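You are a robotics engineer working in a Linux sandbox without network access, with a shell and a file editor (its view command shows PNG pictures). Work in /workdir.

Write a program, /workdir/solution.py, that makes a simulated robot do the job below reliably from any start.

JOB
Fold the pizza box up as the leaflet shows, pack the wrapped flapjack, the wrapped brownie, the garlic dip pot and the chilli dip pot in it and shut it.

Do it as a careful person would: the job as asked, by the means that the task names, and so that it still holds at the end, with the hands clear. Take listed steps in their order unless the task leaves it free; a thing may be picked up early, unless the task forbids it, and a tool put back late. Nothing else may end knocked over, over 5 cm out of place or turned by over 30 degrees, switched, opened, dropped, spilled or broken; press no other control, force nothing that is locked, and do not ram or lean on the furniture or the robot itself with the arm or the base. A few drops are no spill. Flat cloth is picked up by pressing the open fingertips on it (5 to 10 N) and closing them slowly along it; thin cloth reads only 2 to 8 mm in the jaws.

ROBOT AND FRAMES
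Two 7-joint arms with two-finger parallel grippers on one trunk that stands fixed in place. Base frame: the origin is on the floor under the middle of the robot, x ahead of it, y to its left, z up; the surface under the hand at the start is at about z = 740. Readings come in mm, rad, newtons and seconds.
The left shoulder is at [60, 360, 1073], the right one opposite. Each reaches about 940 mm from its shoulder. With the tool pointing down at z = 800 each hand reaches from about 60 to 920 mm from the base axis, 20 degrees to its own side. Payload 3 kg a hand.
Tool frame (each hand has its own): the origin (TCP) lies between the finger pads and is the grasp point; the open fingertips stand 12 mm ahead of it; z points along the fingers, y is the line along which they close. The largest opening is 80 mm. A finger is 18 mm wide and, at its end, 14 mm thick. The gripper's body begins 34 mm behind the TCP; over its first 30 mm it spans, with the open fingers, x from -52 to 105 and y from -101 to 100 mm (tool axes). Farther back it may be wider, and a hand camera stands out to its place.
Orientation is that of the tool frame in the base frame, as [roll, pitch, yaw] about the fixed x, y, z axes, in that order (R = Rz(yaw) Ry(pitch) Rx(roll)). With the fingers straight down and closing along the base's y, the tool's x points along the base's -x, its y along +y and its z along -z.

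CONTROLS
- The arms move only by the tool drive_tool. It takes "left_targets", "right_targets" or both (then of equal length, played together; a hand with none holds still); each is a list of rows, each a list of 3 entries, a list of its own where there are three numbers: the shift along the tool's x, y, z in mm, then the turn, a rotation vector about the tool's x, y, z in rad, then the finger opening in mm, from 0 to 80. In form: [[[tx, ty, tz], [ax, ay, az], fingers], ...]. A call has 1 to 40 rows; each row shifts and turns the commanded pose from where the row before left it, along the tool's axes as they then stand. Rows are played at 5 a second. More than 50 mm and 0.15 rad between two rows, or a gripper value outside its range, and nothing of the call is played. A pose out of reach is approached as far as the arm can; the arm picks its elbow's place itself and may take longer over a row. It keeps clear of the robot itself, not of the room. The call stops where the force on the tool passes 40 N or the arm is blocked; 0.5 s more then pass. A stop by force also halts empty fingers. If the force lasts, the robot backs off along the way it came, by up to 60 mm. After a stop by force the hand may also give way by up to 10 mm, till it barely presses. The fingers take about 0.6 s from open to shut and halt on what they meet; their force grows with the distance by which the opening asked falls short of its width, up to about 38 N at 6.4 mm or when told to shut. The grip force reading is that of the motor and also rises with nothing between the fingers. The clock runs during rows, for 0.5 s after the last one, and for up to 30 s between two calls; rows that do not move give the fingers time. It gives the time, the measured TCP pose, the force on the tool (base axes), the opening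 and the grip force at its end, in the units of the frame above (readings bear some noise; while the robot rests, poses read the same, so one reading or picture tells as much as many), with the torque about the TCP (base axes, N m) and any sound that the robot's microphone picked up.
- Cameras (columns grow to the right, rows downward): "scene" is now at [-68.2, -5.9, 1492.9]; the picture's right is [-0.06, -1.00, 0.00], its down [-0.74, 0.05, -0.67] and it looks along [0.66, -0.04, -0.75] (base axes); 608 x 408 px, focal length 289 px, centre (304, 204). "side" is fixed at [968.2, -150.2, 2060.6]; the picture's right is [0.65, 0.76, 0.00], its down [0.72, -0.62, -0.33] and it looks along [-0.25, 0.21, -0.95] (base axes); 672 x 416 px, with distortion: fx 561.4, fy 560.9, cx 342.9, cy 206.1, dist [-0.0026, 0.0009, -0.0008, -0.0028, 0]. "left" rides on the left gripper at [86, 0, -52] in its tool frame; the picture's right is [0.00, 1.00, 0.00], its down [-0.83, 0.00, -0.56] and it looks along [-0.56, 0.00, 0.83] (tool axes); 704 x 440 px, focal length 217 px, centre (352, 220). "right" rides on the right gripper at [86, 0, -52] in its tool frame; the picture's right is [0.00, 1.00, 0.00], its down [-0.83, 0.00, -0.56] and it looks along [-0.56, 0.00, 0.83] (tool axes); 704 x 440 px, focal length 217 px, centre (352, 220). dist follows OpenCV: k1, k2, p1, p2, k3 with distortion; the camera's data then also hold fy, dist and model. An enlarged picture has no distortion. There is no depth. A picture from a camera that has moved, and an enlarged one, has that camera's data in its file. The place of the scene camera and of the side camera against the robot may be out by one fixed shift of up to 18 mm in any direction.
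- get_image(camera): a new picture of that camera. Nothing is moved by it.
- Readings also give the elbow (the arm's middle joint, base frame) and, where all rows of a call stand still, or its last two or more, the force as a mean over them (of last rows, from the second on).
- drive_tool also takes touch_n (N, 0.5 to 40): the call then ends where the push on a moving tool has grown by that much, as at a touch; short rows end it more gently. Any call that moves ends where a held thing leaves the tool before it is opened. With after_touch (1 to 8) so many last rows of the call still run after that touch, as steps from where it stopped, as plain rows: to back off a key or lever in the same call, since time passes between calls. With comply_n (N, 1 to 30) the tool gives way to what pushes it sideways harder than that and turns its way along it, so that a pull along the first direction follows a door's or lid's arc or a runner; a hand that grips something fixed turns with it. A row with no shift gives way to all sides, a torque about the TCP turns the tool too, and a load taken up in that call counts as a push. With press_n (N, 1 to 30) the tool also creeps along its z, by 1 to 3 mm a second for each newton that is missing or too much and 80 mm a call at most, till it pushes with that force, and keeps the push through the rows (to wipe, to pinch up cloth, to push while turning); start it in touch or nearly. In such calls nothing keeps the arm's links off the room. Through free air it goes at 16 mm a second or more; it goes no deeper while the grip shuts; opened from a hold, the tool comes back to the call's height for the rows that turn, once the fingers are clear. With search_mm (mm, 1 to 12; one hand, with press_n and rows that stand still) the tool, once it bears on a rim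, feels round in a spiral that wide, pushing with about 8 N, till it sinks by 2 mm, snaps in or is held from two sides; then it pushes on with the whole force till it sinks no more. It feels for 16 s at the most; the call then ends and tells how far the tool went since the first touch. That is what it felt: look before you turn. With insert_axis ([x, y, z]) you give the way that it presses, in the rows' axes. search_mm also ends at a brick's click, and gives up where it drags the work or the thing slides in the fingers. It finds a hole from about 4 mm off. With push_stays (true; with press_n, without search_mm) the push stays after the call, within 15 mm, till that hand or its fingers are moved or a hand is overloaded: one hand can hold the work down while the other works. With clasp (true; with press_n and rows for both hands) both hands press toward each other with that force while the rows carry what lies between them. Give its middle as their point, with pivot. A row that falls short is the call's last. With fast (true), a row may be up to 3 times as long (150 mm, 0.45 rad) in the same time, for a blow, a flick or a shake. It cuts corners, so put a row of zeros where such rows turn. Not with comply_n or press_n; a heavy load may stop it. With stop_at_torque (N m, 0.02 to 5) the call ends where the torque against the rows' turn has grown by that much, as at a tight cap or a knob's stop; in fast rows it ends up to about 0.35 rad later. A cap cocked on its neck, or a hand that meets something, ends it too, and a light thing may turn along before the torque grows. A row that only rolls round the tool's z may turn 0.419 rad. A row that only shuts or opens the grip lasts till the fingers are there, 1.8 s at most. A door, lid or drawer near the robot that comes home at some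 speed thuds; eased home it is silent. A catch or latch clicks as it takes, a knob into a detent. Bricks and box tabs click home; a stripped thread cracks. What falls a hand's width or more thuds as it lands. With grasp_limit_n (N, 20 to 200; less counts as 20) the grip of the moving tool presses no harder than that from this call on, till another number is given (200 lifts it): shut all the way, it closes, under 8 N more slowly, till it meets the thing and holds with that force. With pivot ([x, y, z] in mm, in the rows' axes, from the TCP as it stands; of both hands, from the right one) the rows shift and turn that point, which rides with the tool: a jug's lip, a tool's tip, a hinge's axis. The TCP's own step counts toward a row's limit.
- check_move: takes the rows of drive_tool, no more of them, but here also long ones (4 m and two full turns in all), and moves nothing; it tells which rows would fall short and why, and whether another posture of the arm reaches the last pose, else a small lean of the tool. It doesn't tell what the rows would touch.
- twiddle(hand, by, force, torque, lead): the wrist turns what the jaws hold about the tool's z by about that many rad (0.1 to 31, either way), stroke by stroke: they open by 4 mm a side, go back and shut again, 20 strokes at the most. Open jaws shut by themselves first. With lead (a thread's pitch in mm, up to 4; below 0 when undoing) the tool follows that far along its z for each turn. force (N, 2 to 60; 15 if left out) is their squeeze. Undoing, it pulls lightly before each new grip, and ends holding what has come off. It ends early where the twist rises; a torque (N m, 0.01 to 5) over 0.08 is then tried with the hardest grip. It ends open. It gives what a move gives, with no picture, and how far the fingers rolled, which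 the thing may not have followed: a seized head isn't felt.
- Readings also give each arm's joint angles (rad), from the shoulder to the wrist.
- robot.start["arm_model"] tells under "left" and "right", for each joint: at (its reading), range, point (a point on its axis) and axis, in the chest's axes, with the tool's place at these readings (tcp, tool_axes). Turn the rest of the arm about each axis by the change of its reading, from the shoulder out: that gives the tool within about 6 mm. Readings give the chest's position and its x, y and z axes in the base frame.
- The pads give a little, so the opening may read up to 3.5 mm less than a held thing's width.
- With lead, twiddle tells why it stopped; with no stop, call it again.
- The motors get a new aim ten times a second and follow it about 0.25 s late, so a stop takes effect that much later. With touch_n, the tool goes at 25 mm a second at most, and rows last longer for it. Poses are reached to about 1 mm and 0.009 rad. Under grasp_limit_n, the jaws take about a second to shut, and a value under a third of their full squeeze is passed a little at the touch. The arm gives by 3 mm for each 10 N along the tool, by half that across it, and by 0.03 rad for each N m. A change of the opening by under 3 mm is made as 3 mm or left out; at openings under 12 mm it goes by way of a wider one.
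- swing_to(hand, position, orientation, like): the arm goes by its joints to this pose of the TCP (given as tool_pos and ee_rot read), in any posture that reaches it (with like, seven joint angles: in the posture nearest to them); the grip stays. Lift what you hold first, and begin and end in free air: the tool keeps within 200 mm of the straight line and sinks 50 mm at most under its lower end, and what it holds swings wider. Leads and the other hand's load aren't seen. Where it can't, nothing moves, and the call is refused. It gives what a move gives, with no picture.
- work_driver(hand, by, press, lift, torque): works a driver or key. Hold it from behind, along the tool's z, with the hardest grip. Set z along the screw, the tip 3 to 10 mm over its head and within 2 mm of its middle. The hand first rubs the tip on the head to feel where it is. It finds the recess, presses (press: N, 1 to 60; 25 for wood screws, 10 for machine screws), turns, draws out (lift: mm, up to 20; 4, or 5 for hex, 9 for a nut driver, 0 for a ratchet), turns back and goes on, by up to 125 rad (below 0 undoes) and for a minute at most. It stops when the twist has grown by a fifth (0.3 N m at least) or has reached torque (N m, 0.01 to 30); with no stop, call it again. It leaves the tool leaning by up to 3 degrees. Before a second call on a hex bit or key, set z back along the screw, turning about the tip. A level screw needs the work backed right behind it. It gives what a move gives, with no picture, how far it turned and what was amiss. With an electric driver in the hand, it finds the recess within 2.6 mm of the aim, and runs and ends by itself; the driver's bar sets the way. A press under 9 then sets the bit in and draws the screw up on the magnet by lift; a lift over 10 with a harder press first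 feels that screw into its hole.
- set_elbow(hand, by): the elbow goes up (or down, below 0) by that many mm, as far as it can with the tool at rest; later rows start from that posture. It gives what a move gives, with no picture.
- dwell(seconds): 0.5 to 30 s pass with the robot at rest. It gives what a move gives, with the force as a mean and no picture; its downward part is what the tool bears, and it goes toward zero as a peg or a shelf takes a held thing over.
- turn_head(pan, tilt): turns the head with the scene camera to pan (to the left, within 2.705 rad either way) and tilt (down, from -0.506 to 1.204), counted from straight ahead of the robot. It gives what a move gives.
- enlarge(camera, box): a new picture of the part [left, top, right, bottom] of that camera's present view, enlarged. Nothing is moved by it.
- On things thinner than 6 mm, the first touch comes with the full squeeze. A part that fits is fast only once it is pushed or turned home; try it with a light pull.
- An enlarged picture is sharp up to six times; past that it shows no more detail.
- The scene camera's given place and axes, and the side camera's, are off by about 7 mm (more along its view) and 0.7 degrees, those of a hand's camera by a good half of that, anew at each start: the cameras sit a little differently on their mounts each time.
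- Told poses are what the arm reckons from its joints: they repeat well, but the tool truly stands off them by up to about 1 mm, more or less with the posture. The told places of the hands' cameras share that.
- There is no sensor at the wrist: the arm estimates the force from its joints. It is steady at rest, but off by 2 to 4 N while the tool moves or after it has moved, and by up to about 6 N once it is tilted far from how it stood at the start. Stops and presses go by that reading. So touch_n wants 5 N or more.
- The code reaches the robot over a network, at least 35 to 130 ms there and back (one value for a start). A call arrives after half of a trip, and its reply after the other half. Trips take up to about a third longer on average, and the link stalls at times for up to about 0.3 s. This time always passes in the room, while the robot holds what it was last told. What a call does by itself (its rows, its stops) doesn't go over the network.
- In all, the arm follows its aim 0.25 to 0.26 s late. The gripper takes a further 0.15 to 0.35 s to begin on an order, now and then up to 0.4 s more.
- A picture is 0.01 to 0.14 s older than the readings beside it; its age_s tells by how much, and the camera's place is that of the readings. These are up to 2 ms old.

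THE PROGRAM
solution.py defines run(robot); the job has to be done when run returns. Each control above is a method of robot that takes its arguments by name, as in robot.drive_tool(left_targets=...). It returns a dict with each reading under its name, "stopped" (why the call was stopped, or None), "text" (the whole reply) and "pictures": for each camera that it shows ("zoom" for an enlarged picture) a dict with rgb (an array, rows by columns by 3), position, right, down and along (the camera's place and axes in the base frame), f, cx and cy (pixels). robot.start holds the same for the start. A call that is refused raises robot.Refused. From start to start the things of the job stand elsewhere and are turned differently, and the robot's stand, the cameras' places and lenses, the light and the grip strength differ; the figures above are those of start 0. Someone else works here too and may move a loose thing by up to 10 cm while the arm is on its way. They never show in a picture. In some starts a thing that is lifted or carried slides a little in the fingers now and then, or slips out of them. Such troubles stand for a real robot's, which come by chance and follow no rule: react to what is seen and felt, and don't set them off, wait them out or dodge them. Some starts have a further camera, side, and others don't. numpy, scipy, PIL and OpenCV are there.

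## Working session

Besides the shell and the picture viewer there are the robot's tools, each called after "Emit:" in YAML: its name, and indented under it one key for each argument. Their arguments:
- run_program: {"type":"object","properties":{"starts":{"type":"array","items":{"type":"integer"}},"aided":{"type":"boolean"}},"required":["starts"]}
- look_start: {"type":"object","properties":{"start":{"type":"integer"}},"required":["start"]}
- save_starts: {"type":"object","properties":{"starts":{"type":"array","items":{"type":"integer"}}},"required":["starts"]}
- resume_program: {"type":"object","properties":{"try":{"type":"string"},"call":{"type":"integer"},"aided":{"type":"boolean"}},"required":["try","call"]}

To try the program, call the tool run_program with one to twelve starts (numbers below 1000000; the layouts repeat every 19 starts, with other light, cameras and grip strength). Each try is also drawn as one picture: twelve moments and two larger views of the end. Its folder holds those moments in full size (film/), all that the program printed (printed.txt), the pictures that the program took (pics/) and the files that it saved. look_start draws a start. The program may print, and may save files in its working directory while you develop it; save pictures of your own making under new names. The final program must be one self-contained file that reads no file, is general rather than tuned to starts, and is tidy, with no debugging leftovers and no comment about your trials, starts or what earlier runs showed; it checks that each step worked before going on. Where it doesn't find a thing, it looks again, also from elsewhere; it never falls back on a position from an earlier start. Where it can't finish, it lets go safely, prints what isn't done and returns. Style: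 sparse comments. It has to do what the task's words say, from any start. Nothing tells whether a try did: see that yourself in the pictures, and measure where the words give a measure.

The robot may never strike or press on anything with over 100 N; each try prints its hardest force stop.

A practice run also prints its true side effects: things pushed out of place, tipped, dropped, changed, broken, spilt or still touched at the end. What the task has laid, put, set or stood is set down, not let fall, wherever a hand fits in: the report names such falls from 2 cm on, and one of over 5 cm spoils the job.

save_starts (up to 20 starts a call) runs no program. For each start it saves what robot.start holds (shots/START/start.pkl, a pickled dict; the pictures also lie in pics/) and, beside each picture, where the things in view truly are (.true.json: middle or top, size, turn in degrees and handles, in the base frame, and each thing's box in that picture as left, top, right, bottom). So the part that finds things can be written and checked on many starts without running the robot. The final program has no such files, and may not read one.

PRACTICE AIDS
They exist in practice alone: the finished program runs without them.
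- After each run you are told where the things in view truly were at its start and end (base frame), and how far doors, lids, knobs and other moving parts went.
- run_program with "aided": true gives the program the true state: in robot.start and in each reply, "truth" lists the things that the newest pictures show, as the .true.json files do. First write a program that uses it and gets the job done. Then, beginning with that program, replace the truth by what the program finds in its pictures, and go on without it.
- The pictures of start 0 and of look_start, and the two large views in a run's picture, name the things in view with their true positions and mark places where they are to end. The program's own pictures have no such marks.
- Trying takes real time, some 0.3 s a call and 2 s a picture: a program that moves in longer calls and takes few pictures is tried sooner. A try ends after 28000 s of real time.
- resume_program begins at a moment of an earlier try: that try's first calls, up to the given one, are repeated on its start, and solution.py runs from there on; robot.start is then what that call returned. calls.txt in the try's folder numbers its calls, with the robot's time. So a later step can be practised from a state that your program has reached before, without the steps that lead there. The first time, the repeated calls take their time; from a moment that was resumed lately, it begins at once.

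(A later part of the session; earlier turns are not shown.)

```bash
cd /workdir && for s in 169 165 162; do echo "=== $s"; awk '/#### front wall rolled/,0' runs/105_start$s*/log.txt | cut -c1-220 | head -75; done
```

```text
=== 169
#### front wall rolled over @205 t=337.2
[206 342] travel:199<approach:807 l[30 60 99]F[0 1 1]o0g20 r[ -48 -206   99]F[-1 -2  0]o50   
  == glance @208 err [-0.8  1.4 -0.2] [0.98] 
[209 347] approach:809<hold_base:1062 l[30 61 12]F[ 1 -1  1]o0g21 r[ -48 -206   50]F[ 1 -1 -1]o50   
[210 349] press:221<hold_base:1063 l[30 60  5]F[-4 -1 14]o0g20   
[211 350] press:227<hold_base:1063 l[30 60  5]F[-5 -1 17]o0g20   
[212 353] roll_front:1100 (lF[-4 -1 17]) r[ -48 -137   82]F[ 2 -2 -2]o49   Fw=79.3 Top=19.6 In=3.3
[213 356] roll_front:1103 (lF[-3 -1 19]) r[-48 -83  37]F[-1 -2  2]o49   Ls=87.5 Fw=90.9 Top=81.2 Rfe=95.1 In=10.7 Lfe=97.6
[214 358] roll_front:1106 (lF[-3 -1 18]) r[-48 -80  30]F[-1 -1  2]o45   Ls=89.7 Fw=88.2 Top=94.9 Rfe=89.4 Lfe=92.4
[215 360] roll_front:1106 (lF[-2 -1 18]) r[-48 -80  24]F[ 1 -1  3]o39   Top=98.0 In=18.2
[216 360] roll_front:1111 l[29 61 61]F[1 0 0]o0g20   Fw=89.8
[217 362] roll_front:1112 l[ 29 219 101]F[ 1 -1  0]o0g20   
[218 363] roll_front:1106 r[-48 -81  19]F[0 0 5]o34   In=32.2
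[219 365] roll_front:1106 r[-48 -84  14]F[-1 -1  4]o27   In=47.4
[220 366] roll_front:1106 r[-48 -86  12]F[0 0 3]o24g3 STOP stopped in row 1 (right hand): the held thing left the tool; the commanded pose is now the measured  ['stopped in row 1 (right hand): the held thing left the too
[221 367] roll_front:1106 l[ 30 220 100]F[ 1 -1  2]o0g20 r[-48 -86  12]F[ 1 -2  6]o24   
PRINT front wall rolled over: injected
[222 369] let_go:821 l[ 30 220 100]F[ 1 -1  2]o0g20 r[-48 -86  12]F[ 0 -1  0]o70   box=[561 199 742  -6   0] Fw=61.8 Top=67.1 In=29.0
[223 370] let_go:825 l[ 30 236 148]F[1 0 0]o0g20 r[-49 -87  60]F[ 1  0 -2]o70   box=[560 201 742  -6   0] Fw=51.9 Top=57.0 In=27.0
[224 374] travel:199<survey:783 l[-165  123  250]F[1 0 0]o0g20 r[-134 -156  249]F[ 1 -1 -1]o70   
[227 377] travel:199<survey:783 l[-15 139 250]F[1 0 1]o0g20 r[  15 -140  249]F[ 0 -2 -2]o70   
  == survey @230 [559.7 202.8  -6.3] err [-0.3  1.8 -0.3] [0.98] Fw 48/51.9 
  == roll Fw 48/51.9 Top 36/57.0 In 54/27.0
[231 382] travel:199<approach:807 l[30 62 99]F[0 0 2]o0g20 r[ -50 -170   99]F[1 0 0]o62   
  == glance @233 err [-0.3  1.8 -0.3] [0.99] 
[234 387] approach:809<hold_base:1062 l[30 62 12]F[1 0 2]o0g20 r[ -50 -170   35]F[ 1 -1  0]o62   
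[235 389] press:221<hold_base:1063 l[31 62  5]F[-3 -1 15]o0g20   
[236 390] press:227<hold_base:1063 l[31 62  5]F[-5 -1 20]o0g20   
[237 394] roll_front:1098 (lF[-2 -1 19]) r[-49 -85  40]F[ 1 -3 -1]o32   Fw=89.6 Top=61.8 In=28.9
[238 396] roll_front:1106 (lF[-2 -1 19]) r[-49 -80  33]F[ 1 -4  1]o37   Top=77.4 In=32.8
[239 397] roll_front:1106 (lF[-1  0 18]) r[-49 -81  26]F[ 1 -4  2]o35   Top=85.8 In=36.0
[240 398] roll_front:1111 l[30 62 60]F[2 0 1]o0g21   box=[561 203 741  -7   0] Top=88.3
[241 401] roll_front:1112 l[ 30 219 100]F[0 0 2]o0g20   Fw=87.6
[242 402] roll_front:1106 r[-49 -83  20]F[ 2 -3  0]o28   box=[562 205 742  -7   0] Top=97.1 In=44.6
[243 404] roll_front:1106 r[-49 -85  16]F[ 1 -1  1]o25g4   In=52.7
[244 405] roll_front:1106 r[-49 -87  15]F[2 0 1]o21g5   In=58.6
[245 407] roll_front:1106 r[-49 -89  15]F[ 2 -1  1]o20g14   box=[561 202 741  -6   0] In=60.2
[246 408] latch_tabs:1122<roll_front:1113 r[-49 -91  15]F[-1  1  5]o19g23   box=[561 200 741  -6   0] Top=92.0 In=66.1
PRINT front wall rolled over: injected
[247 412] let_go:821 l[ 30 219 100]F[0 0 1]o0g20 r[-49 -91  15]F[ 1 -1  0]o70   Fw=54.5 Top=58.6 In=36.2
[248 414] let_go:825 l[ 30 235 148]F[ 1 -1  1]o0g21 r[-49 -93  61]F[ 1 -1  0]o70   Fw=52.2
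[249 418] travel:199<survey:783 l[-165  123  250]F[ 1  0 -1]o0g21 r[-134 -156  251]F[-1 -1  1]o70   
[252 420] travel:199<survey:783 l[-16 139 250]F[ 0  0 -1]o0g20 r[  15 -140  250]F[1 0 0]o70   
  == survey @255 [560.  201.   -6.2] err [-1.   2.  -0.2] [0.99] Fw 48/52.2 
  == roll Fw 48/52.2 Top 38/57.1 In 58/36.2
[256 425] travel:199<approach:807 l[30 62 96]F[0 0 0]o0g20 r[ -49 -170   96]F[ 0 -1  0]o62   
  == glance @258 err [-1.   2.  -0.2] [0.99] 
[259 430] approach:809<hold_base:1062 l[30 62 12]F[ 1 -1  2]o0g20 r[ -49 -170   36]F[ 1 -1  0]o62   
[260 432] press:221<hold_base:1063 l[30 62  5]F[-1  0 14]o0g20   
[261 433] press:227<hold_base:1063 l[30 62  5]F[-3  0 19]o0g20   
[262 437] roll_front:1098 (lF[-2  2 18]) r[-49 -85  41]F[-2 -8  0]o45g26   Fw=73.5 Top=31.7 In=52.2
[263 438] roll_front:1106 (lF[-1  2 18]) r[-49 -80  34]F[ 0 -5  3]o43g23   Fw=81.9 Top=33.7 In=62.8
[264 439] roll_front:1106 (lF[-1  2 17]) r[-49 -80  34]F[-3 -5 15]o43g23   
[265 441] roll_front:1111 l[30 62 61]F[ 1 -1  0]o0g21   box=[564 220 742  -6   0] Fw=53.5 Top=52.9 Rfe=87.0 In=72.2
[266 443] roll_front:1112 l[ 30 220 101]F[ 2 -1  1]o0g21   
[267 444] roll_front:1106 r[-49 -81  26]F[-1 -1 15]o42g24   In=73.8 Lfe=88.7
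[268 444] roll_front:1106 r[-49 -81  25]F[-2  0 18]o42g24   box=[564 220 746  -6   2] Bw=-2.0
[269 445] roll_front:1106 r[-49 -82  25]F[-3  3 19]o42g24   Top=51.0
[270 446] roll_front:1106 r[-49 -82  25]F[-1  7 17]o41g23   Top=49.2 In=76.4
[271 448] latch_tabs:1122<roll_front:1113 r[-48 -86  25]F[ 0  7 21]o41g23   box=[564 216 748  -6   4] Top=47.3 In=78.3
[272 449] latch_tabs:1124<roll_front:1113 r[-48 -86  25]F[-1  5 23]o41g22   box=[565 215 742  -6   0] Bw=-0.2 Top=45.7 In=80.0
[273 451] latch_tabs:1124<roll_front:1113 r[-48 -85  26]F[-1  2 24]o40g21   Fw=56.3 Top=39.1 Rfe=94.9 In=86.5 Lfe=95.3
[274 452] latch_tabs:1124<roll_front:1113 r[-48 -85  27]F[-2  2 26]o40g25   Ls=91.7 Fw=58.5 Rfe=106.8 Lfe=103.9
[275 454] latch_tabs:1124<roll_front:1113 r[-47 -92  24]F[-2 -5 22]o40g27   box=[564 212 773  -6  19] Bw=-4.0 Fw=55.1 Top=44.7 Rfe=93.7 Lid=-2.6 In=81.0 Lfe=90.5
[276 455] latch_tabs:1124<roll_front:1113 r[-47 -88  26]F[ 0  0 22]o40g26   box=[565 216 754  -6   8] Rfe=90.8 Lfe=88.0
[277 457] latch_tabs:1124<roll_front:1113 r[-47 -86  27]F[-1  3 23]o40g26   box=[565 215 744  -6   1] Bw=-1.5 Lid=-1.0
[278 458] latch_tabs:1124<roll_front:1113 r[-47 -84  27]F[-1 -1 26]o40g25   box=[565 215 741  -6   0] Bw=0.1 Fw=58.1 Top=36.9 Rfe=103.0 In=88.8 Lfe=102.0
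[279 459] latch_tabs:1124<roll_front:1113 r[-47 -85  28]F[-3 -2 29]o40g24   Rfe=104.8
[280 461] latch_tabs:1124<roll_front:1113 r[-47 -92  23]F[ 0 -4 20]o40g26   box=[564 211 777  -6  21] Bw=-6.9 Fw=53.7 Top=45.7 Rfe=88.3 Lid=-4.9 In=80.2 Lfe=89.7
[281 462] latch_tabs:1124<roll_front:1113 r[-47 -87  25]F[ 0  3 22]o40g26   box=[566 216 753  -7   7] Bw=-2.6 Top=44.1 Lid=-2.4 In=81.9
[282 464] latch_tabs:1124<roll_front:1113 r[-47 -85  26]F[-1  2 24]o40g26   box=[566 215 741  -7   0] Bw=0.1 Top=41.1 Lid=-0.1 In=85.0
[283 465] latch_tabs:1124<roll_front:1113 r[-47 -86  28]F[-2 -3 29]o40g24   Fw=56.1 Top=37.3 Rfe=94.5 In=88.7 Lfe=91.5
[284 466] latch_tabs:1124<roll_front:1113 r[-49 -91  14]F[1 0 3]o24g26   box=[563 214 742  -6   0] Fw=70.5 Top=34.4 Rfe=88.9 In=73.8 Lfe=88.9
[285 468] latch_tabs:1129<roll_front:1113 r[-50 -92  56]F[0 0 0]o70   box=[564 216 742  -6   0] Fw=49.8 Top=51.8 In=51.0
[286 472] travel:199<survey:783 l[-165  123  251]F[1 0 0]o0g20 r[-134 -155  250]F[ 0 -1  0]o70   
=== 165
#### front wall rolled over @209 t=328.7
[210 334] travel:199<approach:807 l[30 61 97]F[-1  1  0]o0g21 r[ -48 -205   97]F[-1  0  2]o50   
  == glance @212 err [-0.5  0.3  0. ] [0.99] 
[213 338] approach:809<hold_base:1062 l[30 61 11]F[0 0 1]o0g21 r[ -48 -204   48]F[-1  1  0]o50   
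[214 340] press:221<hold_base:1063 l[31 61  6]F[-1 -1 11]o0g21   
[215 342] press:227<hold_base:1063 l[31 61  6]F[-4 -2 19]o0g21   
[216 344] roll_front:1100 (lF[-4 -2 20]) r[ -49 -136   81]F[ 0 -1  0]o50   Fw=84.7 Top=9.7 In=3.3
[217 348] roll_front:1103 (lF[-3  0 18]) r[-47 -80  39]F[ 0 -4  8]o50   Lfe=104.1 Rfe=109.1 Fw=91.6 Top=68.8 In=20.1
[218 349] roll_front:1106 (lF[-3 -1 18]) r[-47 -78  31]F[ 0 -1  7]o45   Ls=85.7 Lfe=102.0 Rfe=103.7 Top=64.2 In=41.5
[219 351] roll_front:1106 (lF[-3 -1 18]) r[-47 -78  23]F[1 2 5]o39   Ls=87.5 Lfe=94.6 Rfe=93.4 Top=77.5 In=43.9
[220 352] roll_front:1111 l[30 61 60]F[-1  1 -1]o0g21   Rfe=91.3 Top=79.6 In=42.2
[221 354] roll_front:1112 l[ 31 220 101]F[ 0 -1 -1]o0g21   
[222 355] roll_front:1106 r[-48 -80  16]F[-1  3  5]o34   box=[536 233 741 -11   0] Ls=89.8 Lfe=89.4 Rfe=89.4 Fw=87.5 Top=96.2 In=40.6
[223 356] roll_front:1106 r[-47 -83  13]F[0 1 3]o28g4   In=49.6
[224 358] roll_front:1106 r[-48 -84  12]F[1 2 1]o24g5 STOP stopped in row 1 (right hand): the held thing left the tool; the commanded pose is now the measured  ['stopped in row 1 (right hand): the held thing left the too
[225 359] roll_front:1106 l[ 30 220 101]F[0 0 0]o0g21 r[-49 -87  11]F[-2  0  6]o24   box=[534 231 741 -11   0] In=57.4
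[226 360] roll_front:1106 r[-49 -88  11]F[-2  2  3]o22g16   Top=94.5 In=63.4
[227 362] latch_tabs:1122<roll_front:1113 r[-49 -93  12]F[0 2 3]o20g22   box=[533 227 741 -11   0] Fw=89.8 Top=86.1 In=73.8
PRINT front wall rolled over: injected
[228 364] let_go:821 l[ 30 220 101]F[-1  0 -1]o0g22 r[-48 -93  11]F[-1  0  2]o70   box=[533 225 741 -11   0] Fw=57.1 Top=61.6 In=38.6
[229 365] let_go:825 l[ 30 236 147]F[ 0  0 -2]o0g21 r[-49 -93  60]F[-1  1  0]o70   Fw=52.0 Top=55.0 In=35.8
[230 369] travel:199<survey:783 l[-149  114  250]F[ 0  0 -1]o0g21 r[ -95 -160  250]F[1 1 0]o70   
[233 372] travel:199<survey:783 l[-27 137 250]F[ 1 -1  0]o0g21 r[  27 -137  249]F[0 1 1]o70   
  == survey @236 [533.1 225.6 -11. ] err [ 0.1  0.6 -0. ] [0.99] Fw 49/52.0 
  == roll Fw 49/52.0 Top 38/55.0 In 55/35.8
[237 377] travel:199<approach:807 l[30 63 97]F[-1  0  0]o0g21 r[ -48 -169   96]F[0 2 0]o62   
  == glance @239 err [ 0.1  0.6 -0. ] [0.99] 
[240 381] approach:809<hold_base:1062 l[30 62 11]F[0 1 0]o0g21 r[ -49 -170   35]F[1 1 1]o62   
[241 384] press:221<hold_base:1063 l[30 62  5]F[-3 -1 13]o0g21   
[242 385] press:227<hold_base:1063 l[30 62  5]F[-5 -2 18]o0g21   
[243 389] roll_front:1098 (lF[-3 -1 18]) r[-49 -84  40]F[ 1 -1 -2]o32   Fw=87.5 Top=57.7
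[244 390] roll_front:1106 (lF[-2 -2 18]) r[-49 -80  32]F[ 0 -1  2]o37   Fw=89.8 Top=70.8 In=42.6
[245 391] roll_front:1106 (lF[-2 -1 17]) r[-49 -81  26]F[1 1 2]o34   Top=78.3 In=47.5
[246 392] roll_front:1111 l[30 62 60]F[1 1 0]o0g21   
[247 394] roll_front:1112 l[ 30 220 100]F[ 0 -1  0]o0g21   
[248 395] roll_front:1106 r[-49 -83  19]F[0 1 4]o28   box=[535 227 742 -11   0] Top=88.3 In=54.0
[249 396] roll_front:1106 r[-49 -84  16]F[2 2 3]o26   Top=91.8 In=57.1
[250 398] roll_front:1106 r[-49 -86  14]F[-1  1  4]o21g4   Top=94.4 In=63.5
[251 399] roll_front:1106 r[-49 -88  14]F[0 2 3]o20g13   Top=90.5 In=68.8
[252 401] latch_tabs:1122<roll_front:1113 r[-49 -91  14]F[-1  2  5]o18g22   box=[533 223 741 -11   0] Top=83.1 In=78.6
PRINT front wall rolled over: injected
[253 403] let_go:821 l[ 30 220 100]F[0 0 0]o0g21 r[-49 -91  14]F[0 0 1]o70   Fw=52.2 Top=55.3 In=41.9
[254 405] let_go:825 l[ 30 236 147]F[1 0 0]o0g21 r[-49 -93  61]F[-1  0  0]o70   
[255 409] travel:199<survey:783 l[-147  114  250]F[ 0 -1  0]o0g21 r[ -94 -160  250]F[1 1 1]o70   
[258 412] travel:199<survey:783 l[-27 138 250]F[ 1  0 -1]o0g21 r[  27 -136  250]F[0 0 2]o70   
  == survey @261 [533.1 224.2 -11.2] err [ 0.1  1.2 -0.2] [0.98] Fw 50/52.0 
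  == roll Fw 50/52.0 Top 53/55.1 In 44/41.8
[262 417] travel:199<approach:807 l[30 62 94]F[0 0 0]o0g21 r[ -49 -169   94]F[ 0  1 -1]o62   
  == glance @264 err [ 0.1  1.2 -0.2] [0.98] 
[265 421] approach:809<hold_base:1062 l[30 62 11]F[ 0  0 -1]o0g21 r[ -49 -169   35]F[0 1 0]o62   
[266 423] press:221<hold_base:1063 l[30 62  5]F[-4 -1 14]o0g21   
[267 425] press:227<hold_base:1063 l[30 62  5]F[-5 -2 18]o0g21   
[268 429] roll_front:1098 (lF[-1  1 15]) r[-49 -86  40]F[-1 -8  0]o43g27   box=[535 225 741 -11   0] Fw=72.1 Top=25.9 In=69.6
[269 430] roll_front:1106 (lF[-1  1 16]) r[-49 -79  35]F[-3 -4  5]o42g24   Fw=82.2 Top=28.0 In=78.0
[270 431] roll_front:1106 (lF[ 0  1 14]) r[-49 -80  34]F[-6 -5 19]o42g23   
[271 432] roll_front:1111 l[29 63 60]F[-1  0 -1]o0g21 (rF[ 0 -1 10])   box=[538 238 742 -11   0] Lfe=87.7 Rfe=87.7 Fw=63.6 Top=41.3 In=83.6
[272 434] roll_front:1112 l[ 30 221 101]F[ 0 -1 -1]o0g21 (rF[ 0 -3 10])   
[273 435] roll_front:1106 r[-48 -79  30]F[-1 -3 22]o41g26   
[274 436] roll_front:1106 r[-48 -80  29]F[-3 -3 27]o41g26   box=[538 238 745 -11   2]
[275 437] roll_front:1106 r[-48 -82  28]F[-3 -1 26]o41g26   box=[538 238 749 -11   4]
[276 438] roll_front:1106 r[-48 -82  28]F[-2  2 26]o41g26   
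[277 440] latch_tabs:1122<roll_front:1113 r[-48 -83  28]F[-1  9 28]o41g25   box=[538 237 751 -11   6] Top=35.8 In=89.4
[278 441] latch_tabs:1124<roll_front:1113 r[-48 -83  28]F[-1  9 29]o41g25   box=[538 236 744 -11   2]
[279 442] latch_tabs:1124<roll_front:1113 r[-48 -83  28]F[-2  7 29]o40g24   box=[538 236 741 -11   0] Lfe=89.9 Rfe=89.9 Top=30.2 In=95.1
[280 443] latch_tabs:1124<roll_front:1113 r[-48 -82  28]F[ 0  8 29]o40g24   Ls=91.6 Lfe=96.4 Rfe=96.4 Fw=67.9 Top=28.3 In=97.3
[281 445] latch_tabs:1124<roll_front:1113 r[-48 -88  26]F[-1  3 25]o40g24   box=[537 232 766 -11  15] Bw=-2.5 Lid=-1.7 Lfe=89.8 Rfe=89.9 Top=30.3 In=95.4
[282 446] latch_tabs:1124<roll_front:1113 r[-48 -86  26]F[-1  6 23]o40g23   box=[537 232 745 -11   2]
[283 447] latch_tabs:1124<roll_front:1113 r[-48 -85  25]F[-3  3 25]o40g23   box=[537 231 741 -11   0] Bw=0.1 Lid=-0.1 Lfe=95.8 Rfe=95.8 Top=26.3 In=99.6
[284 448] latch_tabs:1124<roll_front:1113 r[-48 -84  25]F[-3  0 27]o40g22   Lfe=98.1 Rfe=98.2 Fw=72.5 Top=22.3 In=103.9
[285 450] latch_tabs:1124<roll_front:1113 r[-48 -87  23]F[ 0  2 24]o41g25   Fw=70.9 Top=34.3 In=91.9
[286 451] latch_tabs:1124<roll_front:1113 r[-47 -92  22]F[ 2 -4 21]o41g26   box=[536 229 778 -11  22] Bw=-8.6 Lid=-6.5 Lfe=88.6 Rfe=88.6 Fw=62.2 Top=36.9 In=88.5
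[287 453] latch_tabs:1124<roll_front:1113 r[-47 -88  23]F[ 1  0 20]o41g26   box=[538 234 754 -11   8] Bw=-2.8 Lid=-2.5
[288 454] latch_tabs:1124<roll_front:1113 r[-48 -86  23]F[ 1  3 21]o41g25   box=[537 234 742 -11   0] Bw=-0.4 Lid=-0.0
[289 455] latch_tabs:1124<roll_front:1113 r[-49 -90  13]F[-1  1  5]o23g27 STOP stopped in row 3 (right hand): the held thing left the tool; the commanded pose is now the measured  ['stopped in row 3 (right hand): the hel
PRINT front wall rolled over: stopped in row 3 (right hand): the held thing left the tool; the commanded pose is now the measured one
=== 162
#### front wall rolled over @239 t=391.8
[240 397] travel:199<approach:807 l[29 62 96]F[-1  0  0]o0g32 r[ -49 -205   97]F[ 3 -1  1]o50   
  == glance @242 err [-0.7 -0.1 -0. ] [1.0] 
[243 402] approach:809<hold_base:1062 l[29 61 11]F[-1  0  2]o0g32 r[ -50 -205   49]F[1 1 2]o50   
[244 404] press:221<hold_base:1063 l[30 61  6]F[-7 -1 16]o0g32   
[245 405] press:227<hold_base:1063 l[30 61  6]F[-6  0 20]o0g32   
[246 408] roll_front:1100 (lF[-5  0 20]) r[ -50 -136   81]F[ 1 -1  1]o50   Fw=85.2 Top=9.2 In=3.5
[247 412] roll_front:1103 (lF[-5  0 20]) r[-48 -81  38]F[ 3 -4  7]o50   Fw=91.5 Lfe=104.5 Top=69.6 In=19.4 Rfe=107.9
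[248 413] roll_front:1106 (lF[-5  0 20]) r[-49 -78  30]F[5 0 4]o45   Ls=86.7 Fw=89.8 Lfe=99.6 In=38.3 Rfe=89.5
[249 414] roll_front:1106 (lF[-5  0 19]) r[-49 -79  23]F[ 2 -1  6]o38   Lfe=92.2 Top=83.4
[250 416] roll_front:1111 l[29 62 60]F[0 2 2]o0g32   Ls=88.4 Top=85.0 In=36.6
[251 418] roll_front:1112 l[ 30 219  99]F[-1 -1  3]o0g32   Top=87.2 In=34.9
[252 420] roll_front:1106 r[-50 -80  16]F[0 1 6]o34   Ls=90.0 Fw=87.6 Lfe=89.9 Top=97.0 In=38.9
[253 422] roll_front:1106 r[-49 -82  14]F[2 0 1]o28g4 STOP stopped in row 1 (right hand): the held thing left the tool; the commanded pose is now the measured  ['stopped in row 1 (right hand): the held thing left the too
[254 423] roll_front:1106 l[ 29 221 100]F[ 0 -1  2]o0g32 r[-49 -83  13]F[1 1 4]o28g4   
[255 424] roll_front:1106 r[-48 -87  12]F[1 1 5]o25   In=55.3
[256 426] roll_front:1106 r[-48 -89  12]F[1 2 6]o22g12   box=[566 172 741  -6   0] In=60.9
[257 428] latch_tabs:1122<roll_front:1113 r[-48 -94  12]F[2 1 5]o9g35   Fw=89.9 Top=71.3 In=108.9
PRINT front wall rolled over: injected
[258 430] let_go:821 l[ 29 221 100]F[ 0 -1  2]o0g32 r[-48 -94  12]F[2 1 1]o70   
[259 432] let_go:825 l[ 30 236 148]F[-2  1  2]o0g33 r[-49 -93  60]F[2 0 0]o70   
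[260 436] travel:199<survey:783 l[-169  124  250]F[1 0 1]o0g32 r[-139 -156  250]F[1 0 0]o70   
[263 438] travel:199<survey:783 l[-15 140 249]F[0 2 2]o0g32 r[  16 -139  249]F[3 0 1]o70   
  == survey @266 [565.6 171.8  -6.1] err [-0.4 -0.2 -0.1] [0.92] Fw 66/89.6 
  == roll Fw 66/89.6 Top 63/70.2 In 48/107.7
[267 443] travel:199<approach:807 l[30 62 81]F[-2  2  2]o0g32 r[ -48 -170   80]F[2 1 0]o62   
  == glance @269 err [-0.4 -0.2 -0.1] [0.94] 
[270 447] approach:809<hold_base:1062 l[29 63 11]F[-2 -1  2]o0g32 r[ -48 -170   34]F[2 0 1]o62   
[271 449] press:221<hold_base:1063 l[30 63  6]F[-5 -1 14]o0g32   
[272 450] press:227<hold_base:1063 l[30 63  6]F[-7 -1 19]o0g32   
[273 454] roll_front:1098 (lF[-6 -1 18]) r[-49 -84  40]F[ 1 -2  1]o32   
[274 456] roll_front:1106 (lF[-6 -1 18]) r[-48 -81  32]F[ 2 -2  1]o36   
[275 457] roll_front:1106 r[-49 -81  29]F[3 0 1]o34 STOP stopped in row 2 (left hand): the force on the tool passed its limit at 40 N (the readings are from  ['stopped in row 2 (left hand): the force on the tool passed i
PRINT front wall rolled over: stopped in row 2 (left hand): the force on the tool passed its limit at 40 N (the readings are from after the stop); the commanded pose is now the measured one
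[276 459] let_go:821 l[32 63  6]F[ 0 -1  3]o70 r[-48 -81  29]F[2 1 1]o65   box=[562 181 741  -6   0] Fw=52.7 Top=53.2 Rs=79.5 In=59.6
[277 460] let_go:825 l[31 78 53]F[ 1  1 -1]o70 r[-48 -81  79]F[1 0 1]o65   
[278 464] travel:199<survey:783 l[-170  124  249]F[0 0 2]o70 r[-139 -155  250]F[2 0 1]o65   
[281 467] travel:199<survey:783 l[-15 140 249]F[0 0 2]o70 r[  15 -138  250]F[2 0 0]o65   
  == survey @284 [561.3 179.8  -6.4] err [-0.7 -1.2 -0.4] [0.94] Fw 52/51.6 
  == roll Fw 52/51.6 Top 56/53.2 In 56/59.6
[285 472] travel:199<approach:807 l[29 62 85]F[-1  0  2]o0g32 r[ -48 -169   85]F[2 0 1]o62   
  == glance @287 err [-0.7 -1.2 -0.4] [0.99] 
[288 476] approach:809<hold_base:1062 l[29 62 10]F[-1  1  1]o0g32 r[ -49 -169   35]F[3 0 1]o62   
[289 478] press:221<hold_base:1063 l[30 62  6]F[-7  1 16]o0g32   
[290 482] roll_front:1098 (lF[-3  4 14]) r[-49 -85  40]F[ 0 -7  0]o39g40   box=[563 183 741  -7   0] Fw=73.6 Top=-4.0 Rs=81.4 In=105.3
[291 483] roll_front:1106 (lF[-2  2 14]) r[-48 -79  35]F[ 1 -5  8]o40g15   Fw=82.3 Top=11.5 In=101.4
[292 485] roll_front:1106 (lF[-2  3 15]) r[-48 -79  29]F[ 0 -2 10]o38g21   Fw=84.3 In=107.7
PRINT front wall rolled over: injected
[293 487] let_go:821 l[31 64  6]F[-3  3 15]o0g32 r[-48 -79  29]F[ 2 -1  0]o61   Fw=67.8 Top=19.2 In=62.7
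[294 489] let_go:825 l[30 78 47]F[-1  0  2]o0g32 r[-48 -79  74]F[ 1  1 -1]o61   box=[563 190 742  -7   0] Fw=51.5
[295 493] travel:199<survey:783 l[-166  123  249]F[-2  2  1]o0g32 r[-134 -154  250]F[ 1 -1  0]o61   
[298 495] travel:199<survey:783 l[-16 140 249]F[-2  1  1]o0g32 r[  16 -138  250]F[2 0 0]o61   
  == survey @301 [563.  189.8  -7.3] err [-0.  -0.2 -0.3] [0.98] Fw 50/51.5 
  == roll Fw 50/51.5 Top 34/19.3 In 49/62.6
[302 500] travel:199<approach:807 l[ 29  62 101]F[-1  1  1]o0g31 r[ -48 -170  102]F[1 0 1]o61   
  == glance @304 err [-0.  -0.2 -0.3] [0.98] 
[305 505] approach:809<hold_base:1062 l[29 62 10]F[-2  0  2]o0g32 r[ -49 -169   37]F[1 0 1]o61   
[306 507] press:221<hold_base:1063 l[30 62  6]F[-4  0 17]o0g32   
[307 511] roll_front:1098 (lF[-2  2 16]) r[-49 -85  40]F[ 0 -6  0]o41g35   box=[565 191 741  -8   0] Fw=74.3 Top=-3.2 In=87.8
[308 512] roll_front:1106 (lF[-2  1 16]) r[-49 -80  35]F[ 0 -4  7]o41g21   Fw=83.2 Top=8.8 In=86.1
[309 514] roll_front:1106 (lF[-1  2 15]) r[-49 -80  35]F[-2 -6 22]o40g32   
[310 515] roll_front:1111 l[29 62 60]F[-1  0  1]o0g32 (rF[-2 -6 21])   
[311 516] roll_front:1112 l[ 29 220 100]F[-1  2  2]o0g32 (rF[-3 -7 23])   
[312 518] roll_front:1106 r[-49 -81  33]F[-6 -9 32]o40g41   Fw=80.8 In=90.7
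PRINT front wall rolled over: the wall jams
[313 520] let_go:821 l[ 29 220  99]F[-2  2  2]o0g32 r[-48 -82  33]F[2 0 0]o61   box=[566 203 742  -8   0] Fw=51.5 Top=22.9 In=62.6
[314 522] let_go:825 l[ 29 236 146]F[-2  3  1]o0g31 r[-49 -82  69]F[1 1 1]o61   
[315 526] travel:199<survey:783 l[-170  120  249]F[-2  0  1]o0g32 r[-133 -156  250]F[2 1 0]o61   
[316 528] untwist:211<survey:785 r[-134 -158  250]F[1 0 1]o61 [ 0.5  0.1  0.4  2.2 -0.   0.9 -0.7]   
[319 531] travel:199<survey:783 l[-18 140 249]F[-1  2  2]o0g32 r[  17 -140  251]F[2 0 1]o61   
  == survey @322 [566.1 202.3  -7.6] err [ 0.1 -0.7  0.4] [0.97] Fw 51/51.5 
  == roll Fw 51/51.5 Top 31/22.9 In 51/62.6
[323 533] let_go:821 l[-21 127 249]F[-2  2  3]o0g32 r[  16 -152  251]F[ 2 -1  1]o61   
[324 534] let_go:825 l[-20 127 299]F[-2  1  0]o0g32 r[  16 -152  301]F[2 0 1]o61   
PRINT Not done: front wall rolled over, back wall up, right wing in, left wing in, flap in, wrapped flapjack packed, wrapped brownie packed, garlic dip pot packed, chilli dip pot packed, food counted, lid shut
```

```bash
cd /workdir && cat src/a_base.py
```

```text
"""Folds the pizza box as the leaflet shows, packs the bars and the pots in it and shuts it.

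Lengths are in mm, angles in degrees. The box frame has its origin under the middle of the
base, x across the box, y toward the lid and z up.
"""
import re
from contextlib import suppress
from functools import partial
from itertools import zip_longest
from typing import NamedTuple

import cv2
import numpy as np
from numpy.linalg import norm
from scipy.spatial.transform import Rotation

TABLE = 740.0
HANDS = ('left', 'right')
HEADING = {'left': 115, 'right': 245}  # where the hand camera stands with the wrist mid-range
TIP = (0, 0, 12)
STILL = [(None, None, None)]


class Trouble(Exception):
    """A step did not go as planned."""


class OutOfReach(Trouble):
    """An arm fell short of a pose."""


class Lost(Exception):
    """A thing cannot be found."""


def vec(*values):
    return np.array(values, float)


def sin(a):
    return np.sin(np.radians(a))


def cos(a):
    return np.cos(np.radians(a))


def wrap(a, span=360):
    return (a + span / 2) % span - span / 2


def rot_x(a):
    return np.array([[1, 0, 0], [0, cos(a), -sin(a)], [0, sin(a), cos(a)]])


def rot_y(a):
    return np.array([[cos(a), 0, sin(a)], [0, 1, 0], [-sin(a), 0, cos(a)]])


def rot_z(a):
    return np.array([[cos(a), -sin(a), 0], [sin(a), cos(a), 0], [0, 0, 1]])


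def turned(rotvec):
    return Rotation.from_rotvec(rotvec).as_matrix()


def turn_between(start, end):
    return Rotation.from_matrix(start.T @ end).as_rotvec()


def down(head, lean=0, toward=None):
    """Fingers down, camera on the side `head`, wrist leaning to the side `toward`."""
    toward = head if toward is None else toward
    return rot_z(toward) @ rot_y(lean) @ rot_z(head - toward) @ np.diag([1., -1, -1])


class Frame:
    def __init__(self, origin, axes):
        self.origin, self.axes = np.asarray(origin, float), axes
        self.yaw = np.degrees(np.arctan2(axes[1, 0], axes[0, 0]))

    @staticmethod
    def flat(x, y, yaw, z=TABLE):
        return Frame((x, y, z), rot_z(yaw))

    @property
    def place(self):
        return vec(*self.origin[:2], self.yaw)

    def point(self, p):
        return self.origin + np.asarray(p, float) @ self.axes.T

    def local(self, p):
        return (np.asarray(p, float) - self.origin) @ self.axes

    def sub(self, x, y, yaw=0):
        return Frame(self.point((x, y, 0)), self.axes @ rot_z(yaw))

    def hinged(self, pivot, rotation):
        """This frame after a turn about one of its points."""
        return Frame(self.point(pivot - rotation @ pivot), self.axes @ rotation)

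    def __call__(self, p, rotation, opening=None, at=TIP):
        """The waypoint that puts the tool's point `at` on the point p of this frame."""
        rotation = self.axes @ rotation
        return self.point(p) - rotation @ np.asarray(at, float), rotation, opening


ROOM = Frame.flat(0, 0, 0)


class Arms:
    """Drives the hands through waypoints (position, rotation, opening); None keeps a value."""

    def __init__(self, robot):
        self.robot, self.reading, self.clicks = robot, robot.start, 0
        self.aim = {h: self.pose(h) for h in HANDS}
        self.grip = {h: float(np.clip(self.opening(h), 0, 80)) for h in HANDS}

    def pose(self, hand):
        rotation = Rotation.from_euler('xyz', self.reading[hand + '_ee_rot']).as_matrix()
        return vec(*self.reading[hand + '_tool_pos']), rotation

    def tip(self, hand):
        position, rotation = self.pose(hand)
        return position + rotation @ TIP

    def force(self, hand):
        return vec(*self.reading.get(hand + '_mean force', self.reading[hand + '_ft_force']))

    def load(self, hand):
        return norm(self.force(hand))

    def opening(self, hand):
        return self.reading[hand + '_opening']

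    def wait(self, seconds):
        self.reading = self.robot.dwell(seconds=seconds)

    def spread(self, ways, step):
        """One waypoint for each row; the hands reach their n-th waypoints together."""
        rows = {hand: [(*self.aim[hand], self.grip[hand])] for hand in ways}
        for stage in zip_longest(*ways.values(), fillvalue=STILL[0]):
            legs = {}
            for hand, goal in zip(ways, stage):
                p, rotation, _ = last = rows[hand][-1]
                q, end, grip = [old if new is None else new for old, new in zip(last, goal)]
                legs[hand] = p, rotation, q - p, turn_between(rotation, end), float(np.clip(grip, 0, 80))
            n = 1 + int(max(max(norm(leg[2]) / step, norm(leg[3]) / .145) for leg in legs.values()) - 1e-6)
            for hand, (p, rotation, shift, turn, grip) in legs.items():
                rows[hand] += [(p + shift * k, rotation @ turned(turn * k), grip) for k in np.arange(1, n + 1) / n]
        return {hand: way[1:] for hand, way in rows.items()}

    def go(self, ways, step=45, **options):
        """Plays the ways together. Raises Trouble where a hand is stopped or falls short."""
        rows, targets = self.spread(ways, step), {}
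        for hand, way in rows.items():
            targets[hand + '_targets'] = [
                [((q - p) @ rotation).tolist(), turn_between(rotation, end).tolist(), grip]
                for (p, rotation, *_), (q, end, grip) in zip([self.aim[hand], *way], way[:40])]
        self.reading = self.robot.drive_tool(**targets, **options)
        text, stopped = self.reading['text'], self.reading['stopped'] or ''
        self.clicks += sum(line.count('click') for line in text.split('\n') if line.startswith('heard'))
        played = min(40, len(way))
        for hand, way in rows.items():
            *self.aim[hand], self.grip[hand] = way[played - 1]
        short = re.search(r'out of reach.*?row (\d+).*short by ([\d.]+) mm and ([\d.]+) rad', text)
        if stopped or short:
            idle = {hand: [(*self.aim[hand], None)] * len(way) for hand in HANDS if hand not in ways}
            self.aim.update({hand: self.pose(hand) for hand in (HANDS if stopped else ways)})
            if 'left the tool' in stopped and self.grip['left' if 'left hand' in stopped else 'right']:
                played = min(played, int(re.search(r'row (\d+)', stopped)[1])) - 1
                rows.update(idle)
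            elif not stopped and float(short[2]) < 3 and float(short[3]) < .1:
                played = int(short[1])
            else:
                raise Trouble(stopped) if stopped else OutOfReach('a pose is out of reach')
        if played < len(way):
            self.go({hand: way[played:] for hand, way in rows.items()}, step, **options)

    def up(self, hand, height):
        p, rotation = self.aim[hand]
        rise = max(0, TABLE + height - (p + rotation @ TIP)[2])
        return [(p + (0, 0, rise * k), rotation, None) for k in (.4, 1)]

    def travel(self, goals, height, land=True):
        """Lifts the hands, takes them across, turning each wrist the way it can go, and lowers them."""
        ways = {}
        for hand, (goal, end, opening) in goals.items():
            way = self.up(hand, height)
            p, rotation, _ = way[-1]
            over = goal + (0, 0, max(0, TABLE + height - (goal + end @ TIP)[2]))
            a, b = [HEADING[hand] + wrap(np.degrees(np.arctan2(r[0, 1], -r[1, 1])) - HEADING[hand])
                    for r in (rotation, end)]
            half = rotation @ turned(turn_between(rotation, end) / 2) if abs(a - b) < 120 else down((a + b) / 2)
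            ways[hand] = way + [((p + over) / 2, half, opening), (over, end, opening)]
            ways[hand] += [(goal + (over - goal) * k, end, opening) for k in (.2, .06, 0)] * land
        self.go(ways)
        for hand in () if land else goals:
            (p, rotation), (q, end) = self.aim[hand], self.pose(hand)
            if norm(p - q) > 3 or norm(turn_between(rotation, end)) > .03:
                self.aim[hand] = q, end

    def untwist(self, hand):
        """Brings the elbow back on top if the arm has wound itself up."""
        joints, (p, rotation) = self.reading[hand + '_joint angles'], self.aim[hand]
        twist = max(abs(joints[0] - joints[2]) / 2, abs(joints[4]))
        if twist > .8 or abs(joints[1] * joints[2]) > .25 or joints[5] < 0:
            with suppress(self.robot.Refused):
                self.reading = self.robot.swing_to(
                    hand=hand, position=p.tolist(), orientation=Rotation.from_matrix(rotation).as_euler('xyz').tolist(),
                    like=[0, 0, 0, 2.2, 0, .9, joints[6]])
                self.aim[hand] = self.pose(hand)

    def press(self, hands, newtons):
        """Lowers hands that hover just over the card until each pushes with that force."""
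        def lowered(hand, by):
            return self.aim[hand][0] - (0, 0, by), self.aim[hand][1], None
        free = {h: self.force(h)[2] for h in hands}
        self.go({h: [lowered(h, by) for by in np.linspace(3, 5 + newtons / 3, 3 + int(newtons / 5))] + STILL * 2
                 for h in hands}, step=5)
        for _ in range(6):
            lack = {h: newtons + free[h] - self.force(h)[2] for h in hands}
            if max(map(abs, lack.values())) < 3.5:
                return
            self.go({h: [lowered(h, np.clip(lack[h] / 2.6, -4, 4))] + STILL * 2 for h in hands})
        raise Trouble('no firm touch')

    def bear(self, hand, pose, depth, newtons):
        """Goes to pose(depth), and deeper, until the hand pushes sideways with that force; returns the depth."""
        for _ in range(4):
            self.go({hand: [pose(depth)] + STILL * 2}, step=5)
            lack = newtons - norm(self.force(hand)[:2])
            if lack < 2:
                return depth
            depth += min(3.5, lack / 1.2)
        raise Trouble('no hold on the edge')
```

```bash
cd /workdir && cat src/e_bench.py && cat src/b_model.py
```

```text
class Bench:
    """Keeps track of the box and the food, and brings the box to where the hands can work on it."""

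    def __init__(self, robot):
        self.robot, self.arms, self.table = robot, Arms(robot), Table()
        self.errors = {camera: np.zeros(6) for camera in ('scene', *HANDS)}
        self.whites, self.food = {}, {}
        self.box = Box((550, 150, 0), {})

    def angle(self, crease):
        return self.box.fold.get(crease, 0)

    def expect(self, angles):
        self.box = self.box.bent(angles)

    def view(self, camera, part=None):
        reply = self.robot.get_image(camera=camera) if part is None else self.robot.enlarge(camera=camera, box=part)
        view = View(camera, reply['pictures'][camera if part is None else 'zoom'],
                    self.arms.pose(camera)[1] if camera in HANDS else np.eye(3),
                    self.errors[camera], self.whites.get(camera), robot_solids(self.arms, camera))
        self.whites[camera] = view.white
        return view

    def clear_height(self):
        return max(75, max(solid[:, 2].max() for solid in self.box.solids()) - TABLE + 35)

    def overhead(self, x, y, turn=90):
        """Poses high over this point from which both hand cameras see the table."""
        return {'left': ROOM((x, y + 140, 250), down(180 - turn)), 'right': ROOM((x, y - 140, 250), down(180 + turn))}

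    def parked(self, hand):
        y = self.box.origin[1]
        return ROOM((430, y + 380, 250), down(150)) if hand == 'left' else ROOM((430, y - 400, 230), down(270))

    def calibrate(self):
        """Finds the flat blank and, from it, how the cameras sit on their mounts. Returns the views."""
        self.robot.turn_head(pan=.15, tilt=.85)
        for shift in (0, 50, -50):
            views = []
            for x, turn in ((480, 0), (600, 175), (540, 90)):
                self.arms.travel(self.overhead(x, 140 + shift, turn), 200)
                views += [self.view(hand) for hand in HANDS]
            self.scene = self.view('scene')
            self.errors = {camera: np.zeros(6) for camera in self.errors}
            box, _ = fit([self.scene], search(self.scene, self.box, range(-180, 180, 4)))
            self.box, _ = fit(views + [self.scene], box, errors=self.errors, reaches=(45, 30, 20, 12, 6, 4, 3))
            if min(agreement([view], self.box) for view in views) > .7:
                return views + [self.scene]
        raise Lost('the flat box')

    def measure(self, views, box, creases):
        """Fits the box to the views; if that is poor, starts again from other angles at the creases."""
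        best = box, 0
        for guess in [box] + [box.bent({crease: angle}) for crease in creases for angle in (90, 0, 45)]:
            guess, _ = fit(views, guess)
            for crease in creases:
                guess = scan(views, guess, crease, range(-60 if 'ear' in crease[0] else 0, 131, 4))
            guess, doubt = fit(views, guess, list(guess.fold), reaches=(10, 6, 4, 3))
            best = max(best, (guess, agreement(views, guess) * (doubt < 2)), key=lambda found: found[1])
            if best[1] > .9:
                break
        return best

    def posts(self, shift):
        """A point beside the box, from which its creases show end on, and one over it."""
        x, y = self.box.origin[0], np.clip(self.box.origin[1], 40, 260) + shift
        beside = (min(x + 190, 630), min(y + 80, 270)) if self.angle('back') > 20 else (max(x - 170, 410), y)
        return [beside, (np.clip(x, 500, 570), y)]

    def survey(self, *creases):
        """Finds the box and measures these creases."""
        for shift, least in ((0, .82), (0, .82), (60, .76), (-60, .7)):
            views = []
            for post in self.posts(shift)[not creases:]:
                self.arms.travel(self.overhead(*post), self.clear_height())
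                for hand in HANDS:
                    self.arms.untwist(hand)
                views += [self.view(hand) for hand in HANDS]
            self.scene = self.view('scene')
            found = self.measure(views, self.box, creases)
            if found[1] < .88:
                box = search(self.scene, self.box, self.box.yaw + np.arange(-60, 61, 4))
                found = max(self.measure(views, fit(views + [self.scene], box)[0], creases), found, key=lambda f: f[1])
            self.box = found[0]
            if found[1] > least:
                return self.table.update(self.scene, self.box, self.food.values())
        raise Lost('the box')

    def glance(self, hands):
        """Checks, from where the hands are, that the box has not been moved."""
        views = [self.view(hand) for hand in hands]
        box, _ = fit(views, self.box, list(self.box.fold), leeway=(4, 4, 1.5), reaches=(10, 6, 4, 3))
        if agreement(views, box) < .65 or norm((box.place - self.box.place) * (1, 1, 2)) > 8:
            raise Trouble('the box is not where it was')

    def approach(self, goals):
        """Brings hands over their goals, looks once more and lowers them. An idle hand is parked."""
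        idle = {hand: self.parked(hand) for hand in HANDS if hand not in goals}
        self.arms.travel({**idle, **goals}, self.clear_height(), land=False)
        self.glance(goals)
        self.arms.go({hand: [goal] + STILL for hand, goal in goals.items()}, step=20, touch_n=15)

    def pinch(self, hand, goal, least=1.5, most=16):
        self.arms.go({hand: [(*goal[:2], 0)] + STILL * 2})
        if not least < self.arms.opening(hand) < most:
            raise Trouble('the card is not in the jaws')

    def let_go(self):
        """Opens the jaws, wide for springy card and a little for food, and draws both hands back."""
        arms = self.arms
        wider = {hand: np.interp(arms.opening(hand), (1, 1.5, 30, 36), (0, 70, 70, 61)) for hand in HANDS}
        with suppress(Trouble):
            arms.go({hand: [(None, None, max(wider[hand], arms.grip[hand]))] + STILL * 3 for hand in HANDS},
                    grasp_limit_n=200)
        back = {hand: [(p - 50 * rotation[:, 2], None, None)] for hand, (p, rotation) in arms.aim.items()}
        try:
            arms.go(back, step=15)
        except Trouble:
            for hand in HANDS:
                with suppress(Trouble):
                    arms.go({hand: back[hand]}, step=15)

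    def settle(self, needs):
        """Moves the box, if it has to, to a place that suits the work."""
        for _ in range(6):
            goal = self.table.better_place(needs, self.box)
            if goal is None:
                return
            try:
                (self.carry if self.angle(('side', 1)) > 70 else self.slide)(goal)
            except Trouble as trouble:
                print(f'moving the box: {trouble}')
                self.let_go()
            self.survey()

    def lead(self, hands, route):
        """Takes the box along the route with the hands that are on it."""
        arms = self.arms
        held = {hand: (self.box.local(arms.aim[hand][0]), self.box.axes.T @ arms.aim[hand][1]) for hand in hands}
        ways = {hand: [Frame.flat(*place)(*held[hand], at=(0, 0, 0)) for place in route] for hand in hands}
        try:
            arms.go({hand: way[1:] for hand, way in ways.items()}, step=10 if len(hands) > 1 else 25)
        finally:
            off = sum(norm([waypoint[0] - arms.pose(hand)[0] for waypoint in ways[hand]], axis=1) for hand in hands)
            self.box = self.box.at(route[off.argmin()])

    def slide(self, goal):
        """Slides the flat blank under a fingertip of each hand."""
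        turn = wrap(goal[2] - self.box.yaw)
        route = self.table.route(self.box, goal)[:int(12 * min(1, 85 / max(abs(turn), 1))) + 1]
        self.approach({hand: self.box(*pose, 0) for hand, pose in self.table.press_points(route).items()})
        self.arms.press(HANDS, 11)
        self.lead(HANDS, route)

    def carry(self, goal):
        """Slides the box by a wall."""
        tip, rotation = ((0, -93.1, 16), down(180)) if self.angle('front') > 80 else ((92.5, 0, 16), down(90))
        self.approach({'left': self.box(tip, rotation, 36)})
        self.pinch('left', self.box(tip, rotation))
        self.lead(['left'], self.table.route(self.box, goal, [('left', tip, rotation)]))
        self.arms.go({'left': [(None, None, 36)] + STILL})

    def uncover(self, cover, home):
        """Draws off the cloth that lies on these points of the blank's rim. Returns whether there was any.

        A fingertip in a slot holds the blank. It first drags both back from `home`, so that the
        pull leaves the cloth near its old place.
        """
        arms, points = self.arms, self.box.local(cover)[:, :2]
        slot = vec(np.copysign(49.5, points[:, 0].mean()), -91.5)
        far = norm(points - slot, axis=1)
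        way = np.average(points - slot, 0, (far.max() + 1 - far) ** 2)
        line = self.box.sub(*slot, np.degrees(np.arctan2(way[1], way[0])))
        outward = line.axes[:, 0]
        back, side = np.clip(30 - (home - self.box.origin) @ outward, 0, 60), np.copysign(1, outward[1])
        puller, holder = HANDS if side > 0 else HANDS[::-1]

        def pinching(x, z=15, opening=0):
            return line((norm(way) - back + x, 0, z), down(0, 20, 180), opening)

        def hooking(x, z=0):
            return arms.aim[holder][0] + line.axes @ (x, 0, z), None, None
        self.approach({holder: line((0, 0, 7), down(90 * side, 20, 180), 0, (0, -14 * side, 12)),
                       puller: pinching(0, 100, 80)})
        arms.press([holder], 11)
        arms.go({holder: [hooking(-back)] + STILL}, step=3)
        self.box = self.box.at(self.box.place - back * outward)
        arms.go({puller: [pinching(0, 11, 80)] + STILL}, step=15, touch_n=15)
        arms.go({puller: [pinching(0, 11)] + STILL * 2})
        held, slack = arms.opening(puller) > 1, arms.force(puller)
        for x in range(6, 97, 6) if held else ():
            sink = 1.5 * (arms.force(holder)[2] < 6)
            arms.go({puller: [pinching(x)] + STILL * 2, holder: [hooking(0, -sink)]}, step=3)
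            pull = (slack - arms.force(puller)) @ outward
            if pull > 24 or pull < 5 and x > np.ptp(far) + 20:
                break
        arms.go({puller: [(None, None, 60)] + STILL * 2})
        arms.go({holder: [hooking(3, 6), hooking(3, 35)], puller: arms.up(puller, 35)}, step=4)
        return held

    def find_food(self, name):
        """Looks for it with the head, then from above with the right hand."""
        corners = self.scene.pixels(block((250, 850), (-420, 380), (TABLE, TABLE)))
        part = np.clip([*corners.min(0), *corners.max(0)], 0, self.scene.size[::-1] * 2).tolist()
        for post in (None, (480, -120), (600, -220), (480, -300), (400, -20), (520, 100)):
            if post:
                self.arms.travel({'left': self.parked('left'), 'right': ROOM((*post, 270), down(180))}, 240)
            view = self.view('right') if post else self.view('scene', part)
            item, score = match_food(view, FOOD[name], Frame.flat(550, -20, 0, TABLE + BOARD), 400, 2.5,
                                     range(-90, 90, 15))
            if score > .75:
                self.food[name] = item
                return item
        raise Lost('the ' + name)

    def see_food(self, name, guess, heading):
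        """Its place near the guess as the right hand sees it, or None. Glare may hide it from one side."""
        food = FOOD[name]
        for aside in (0, 60, -60):
            post = Frame.flat(*guess.origin[:2], heading)((0, aside, 85), down(0), food.size[1] + 14)
            self.arms.travel({'left': self.parked('left'), 'right': post}, 85, land=False)
            view = self.view('right')
            item, _ = match_food(view, food, guess, 30, 1.5, range(-30, 31, 5))
            floor = CARD if self.in_box(item) else BOARD if on_board(view, food, item) else 0
            sight = item.point((0, 0, food.height)) - view.eye.origin
            under = item.origin + sight * (TABLE + floor - item.origin[2]) / sight[2]
            item, score = match_food(view, food, Frame(under, item.axes), 3, .5, range(-4, 5))
            if score > .78:
                return item

    def in_box(self, item):
        return np.abs(self.box.local(item.origin)[:2]).max() < 85


def mirrored(x, y):
    """A symmetrical outline from its right half."""
    return list(zip(x, y)) + [(-a, b) for a, b in zip(x, y)][::-1]


def prism(outline, low, high):
    return np.array([(x, y, z) for z in (low, high) for x, y in outline], float)


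def block(xs, ys, zs):
    return prism([(x, y) for x in xs for y in ys], *zs)


def border(outline, gap):
    """Points along a convex outline, each with the direction that leads out of it."""
    corners, found = vec(*outline), []
    for a, b in zip(corners, np.roll(corners, -1, 0)):
        length = norm(b - a)
        out = vec(b[1] - a[1], a[0] - b[0]) / length
        out *= np.sign(out @ (a - corners.mean(0)))
        count = int(length / gap)
        found += [(*(a + (b - a) * (i + .5) / count), *out) for i in range(count)]
    return np.array(found)


# name: parent, a point of the crease, the heading from the crease onto the panel, the flat outline
PANELS = {
    'base': (None, None, None, mirrored((91.5, 91.5), (-96.5, 96.5))),
    'front': ('base', (0, -96.5), -90, mirrored((93, 93), (-135.6, -96.5))),
    'top': ('front', (0, -135.6), -90, mirrored((90, 90), (-142.4, -135.6))),
    'inner': ('top', (0, -142.4), -90, mirrored((86.5, 89.5), (-180, -142.4))),
    'back': ('base', (0, 96.5), 90, mirrored((92, 92), (96.5, 135.6))),
    'lid': ('back', (0, 135.6), 90, mirrored((88, 88), (135.6, 318.3))),
    'flap': ('lid', (0, 318.3), 90, mirrored((82.7, 71.3), (318.3, 349))),
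}
for _side, _heading in ((1, 0), (-1, 180)):
    for _name, _parent, _crease, _toward, _outline in (
            ('side', 'base', (91.5, 0), _heading, ((91.5, -93.3), (130.8, -93.3), (130.8, 93.3), (91.5, 93.3))),
            ('front ear', ('side', _side), (0, -93.3), -90,
             ((94, -93.3), (128.7, -93.3), (128.7, -125), (119, -143.5), (94, -143.5))),
            ('back ear', ('side', _side), (0, 93.3), 90,
             ((94, 93.3), (128.7, 93.3), (128.7, 121), (119, 139.5), (94, 139.5))),
            ('wing', 'lid', (86.5, 0), _heading,
             ((86.5, 140), (99, 146), (110, 158), (118.5, 175), (118.5, 300), (86.5, 312)))):
        PANELS[_name, _side] = (_parent, (_side * _crease[0], _crease[1]), _toward,
                                [(_side * x, y) for x, y in _outline])
CARD = 2.8
SLABS = {name: prism(panel[3], 0, CARD) for name, panel in PANELS.items()}
BORDERS = {name: border(panel[3], 5) for name, panel in PANELS.items()}


class Box(Frame):
    """The place of the box and the angle of each of its creases."""

    def __init__(self, place, fold):
        super().__init__((*place[:2], TABLE), rot_z(place[2]))
        self.fold, self.panels = fold, {}
        for name, (parent, crease, heading, _) in PANELS.items():
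            self.panels[name] = self if parent is None else self.panels[parent].hinged(
                vec(*crease, CARD / 2), rot_z(heading) @ rot_y(-fold.get(name, 0)) @ rot_z(-heading))

    def at(self, place):
        return Box(place, self.fold)

    def bent(self, angles):
        return Box(self.place, {**self.fold, **angles})

    def solids(self):
        return [frame.point(SLABS[name]) for name, frame in self.panels.items()]
```

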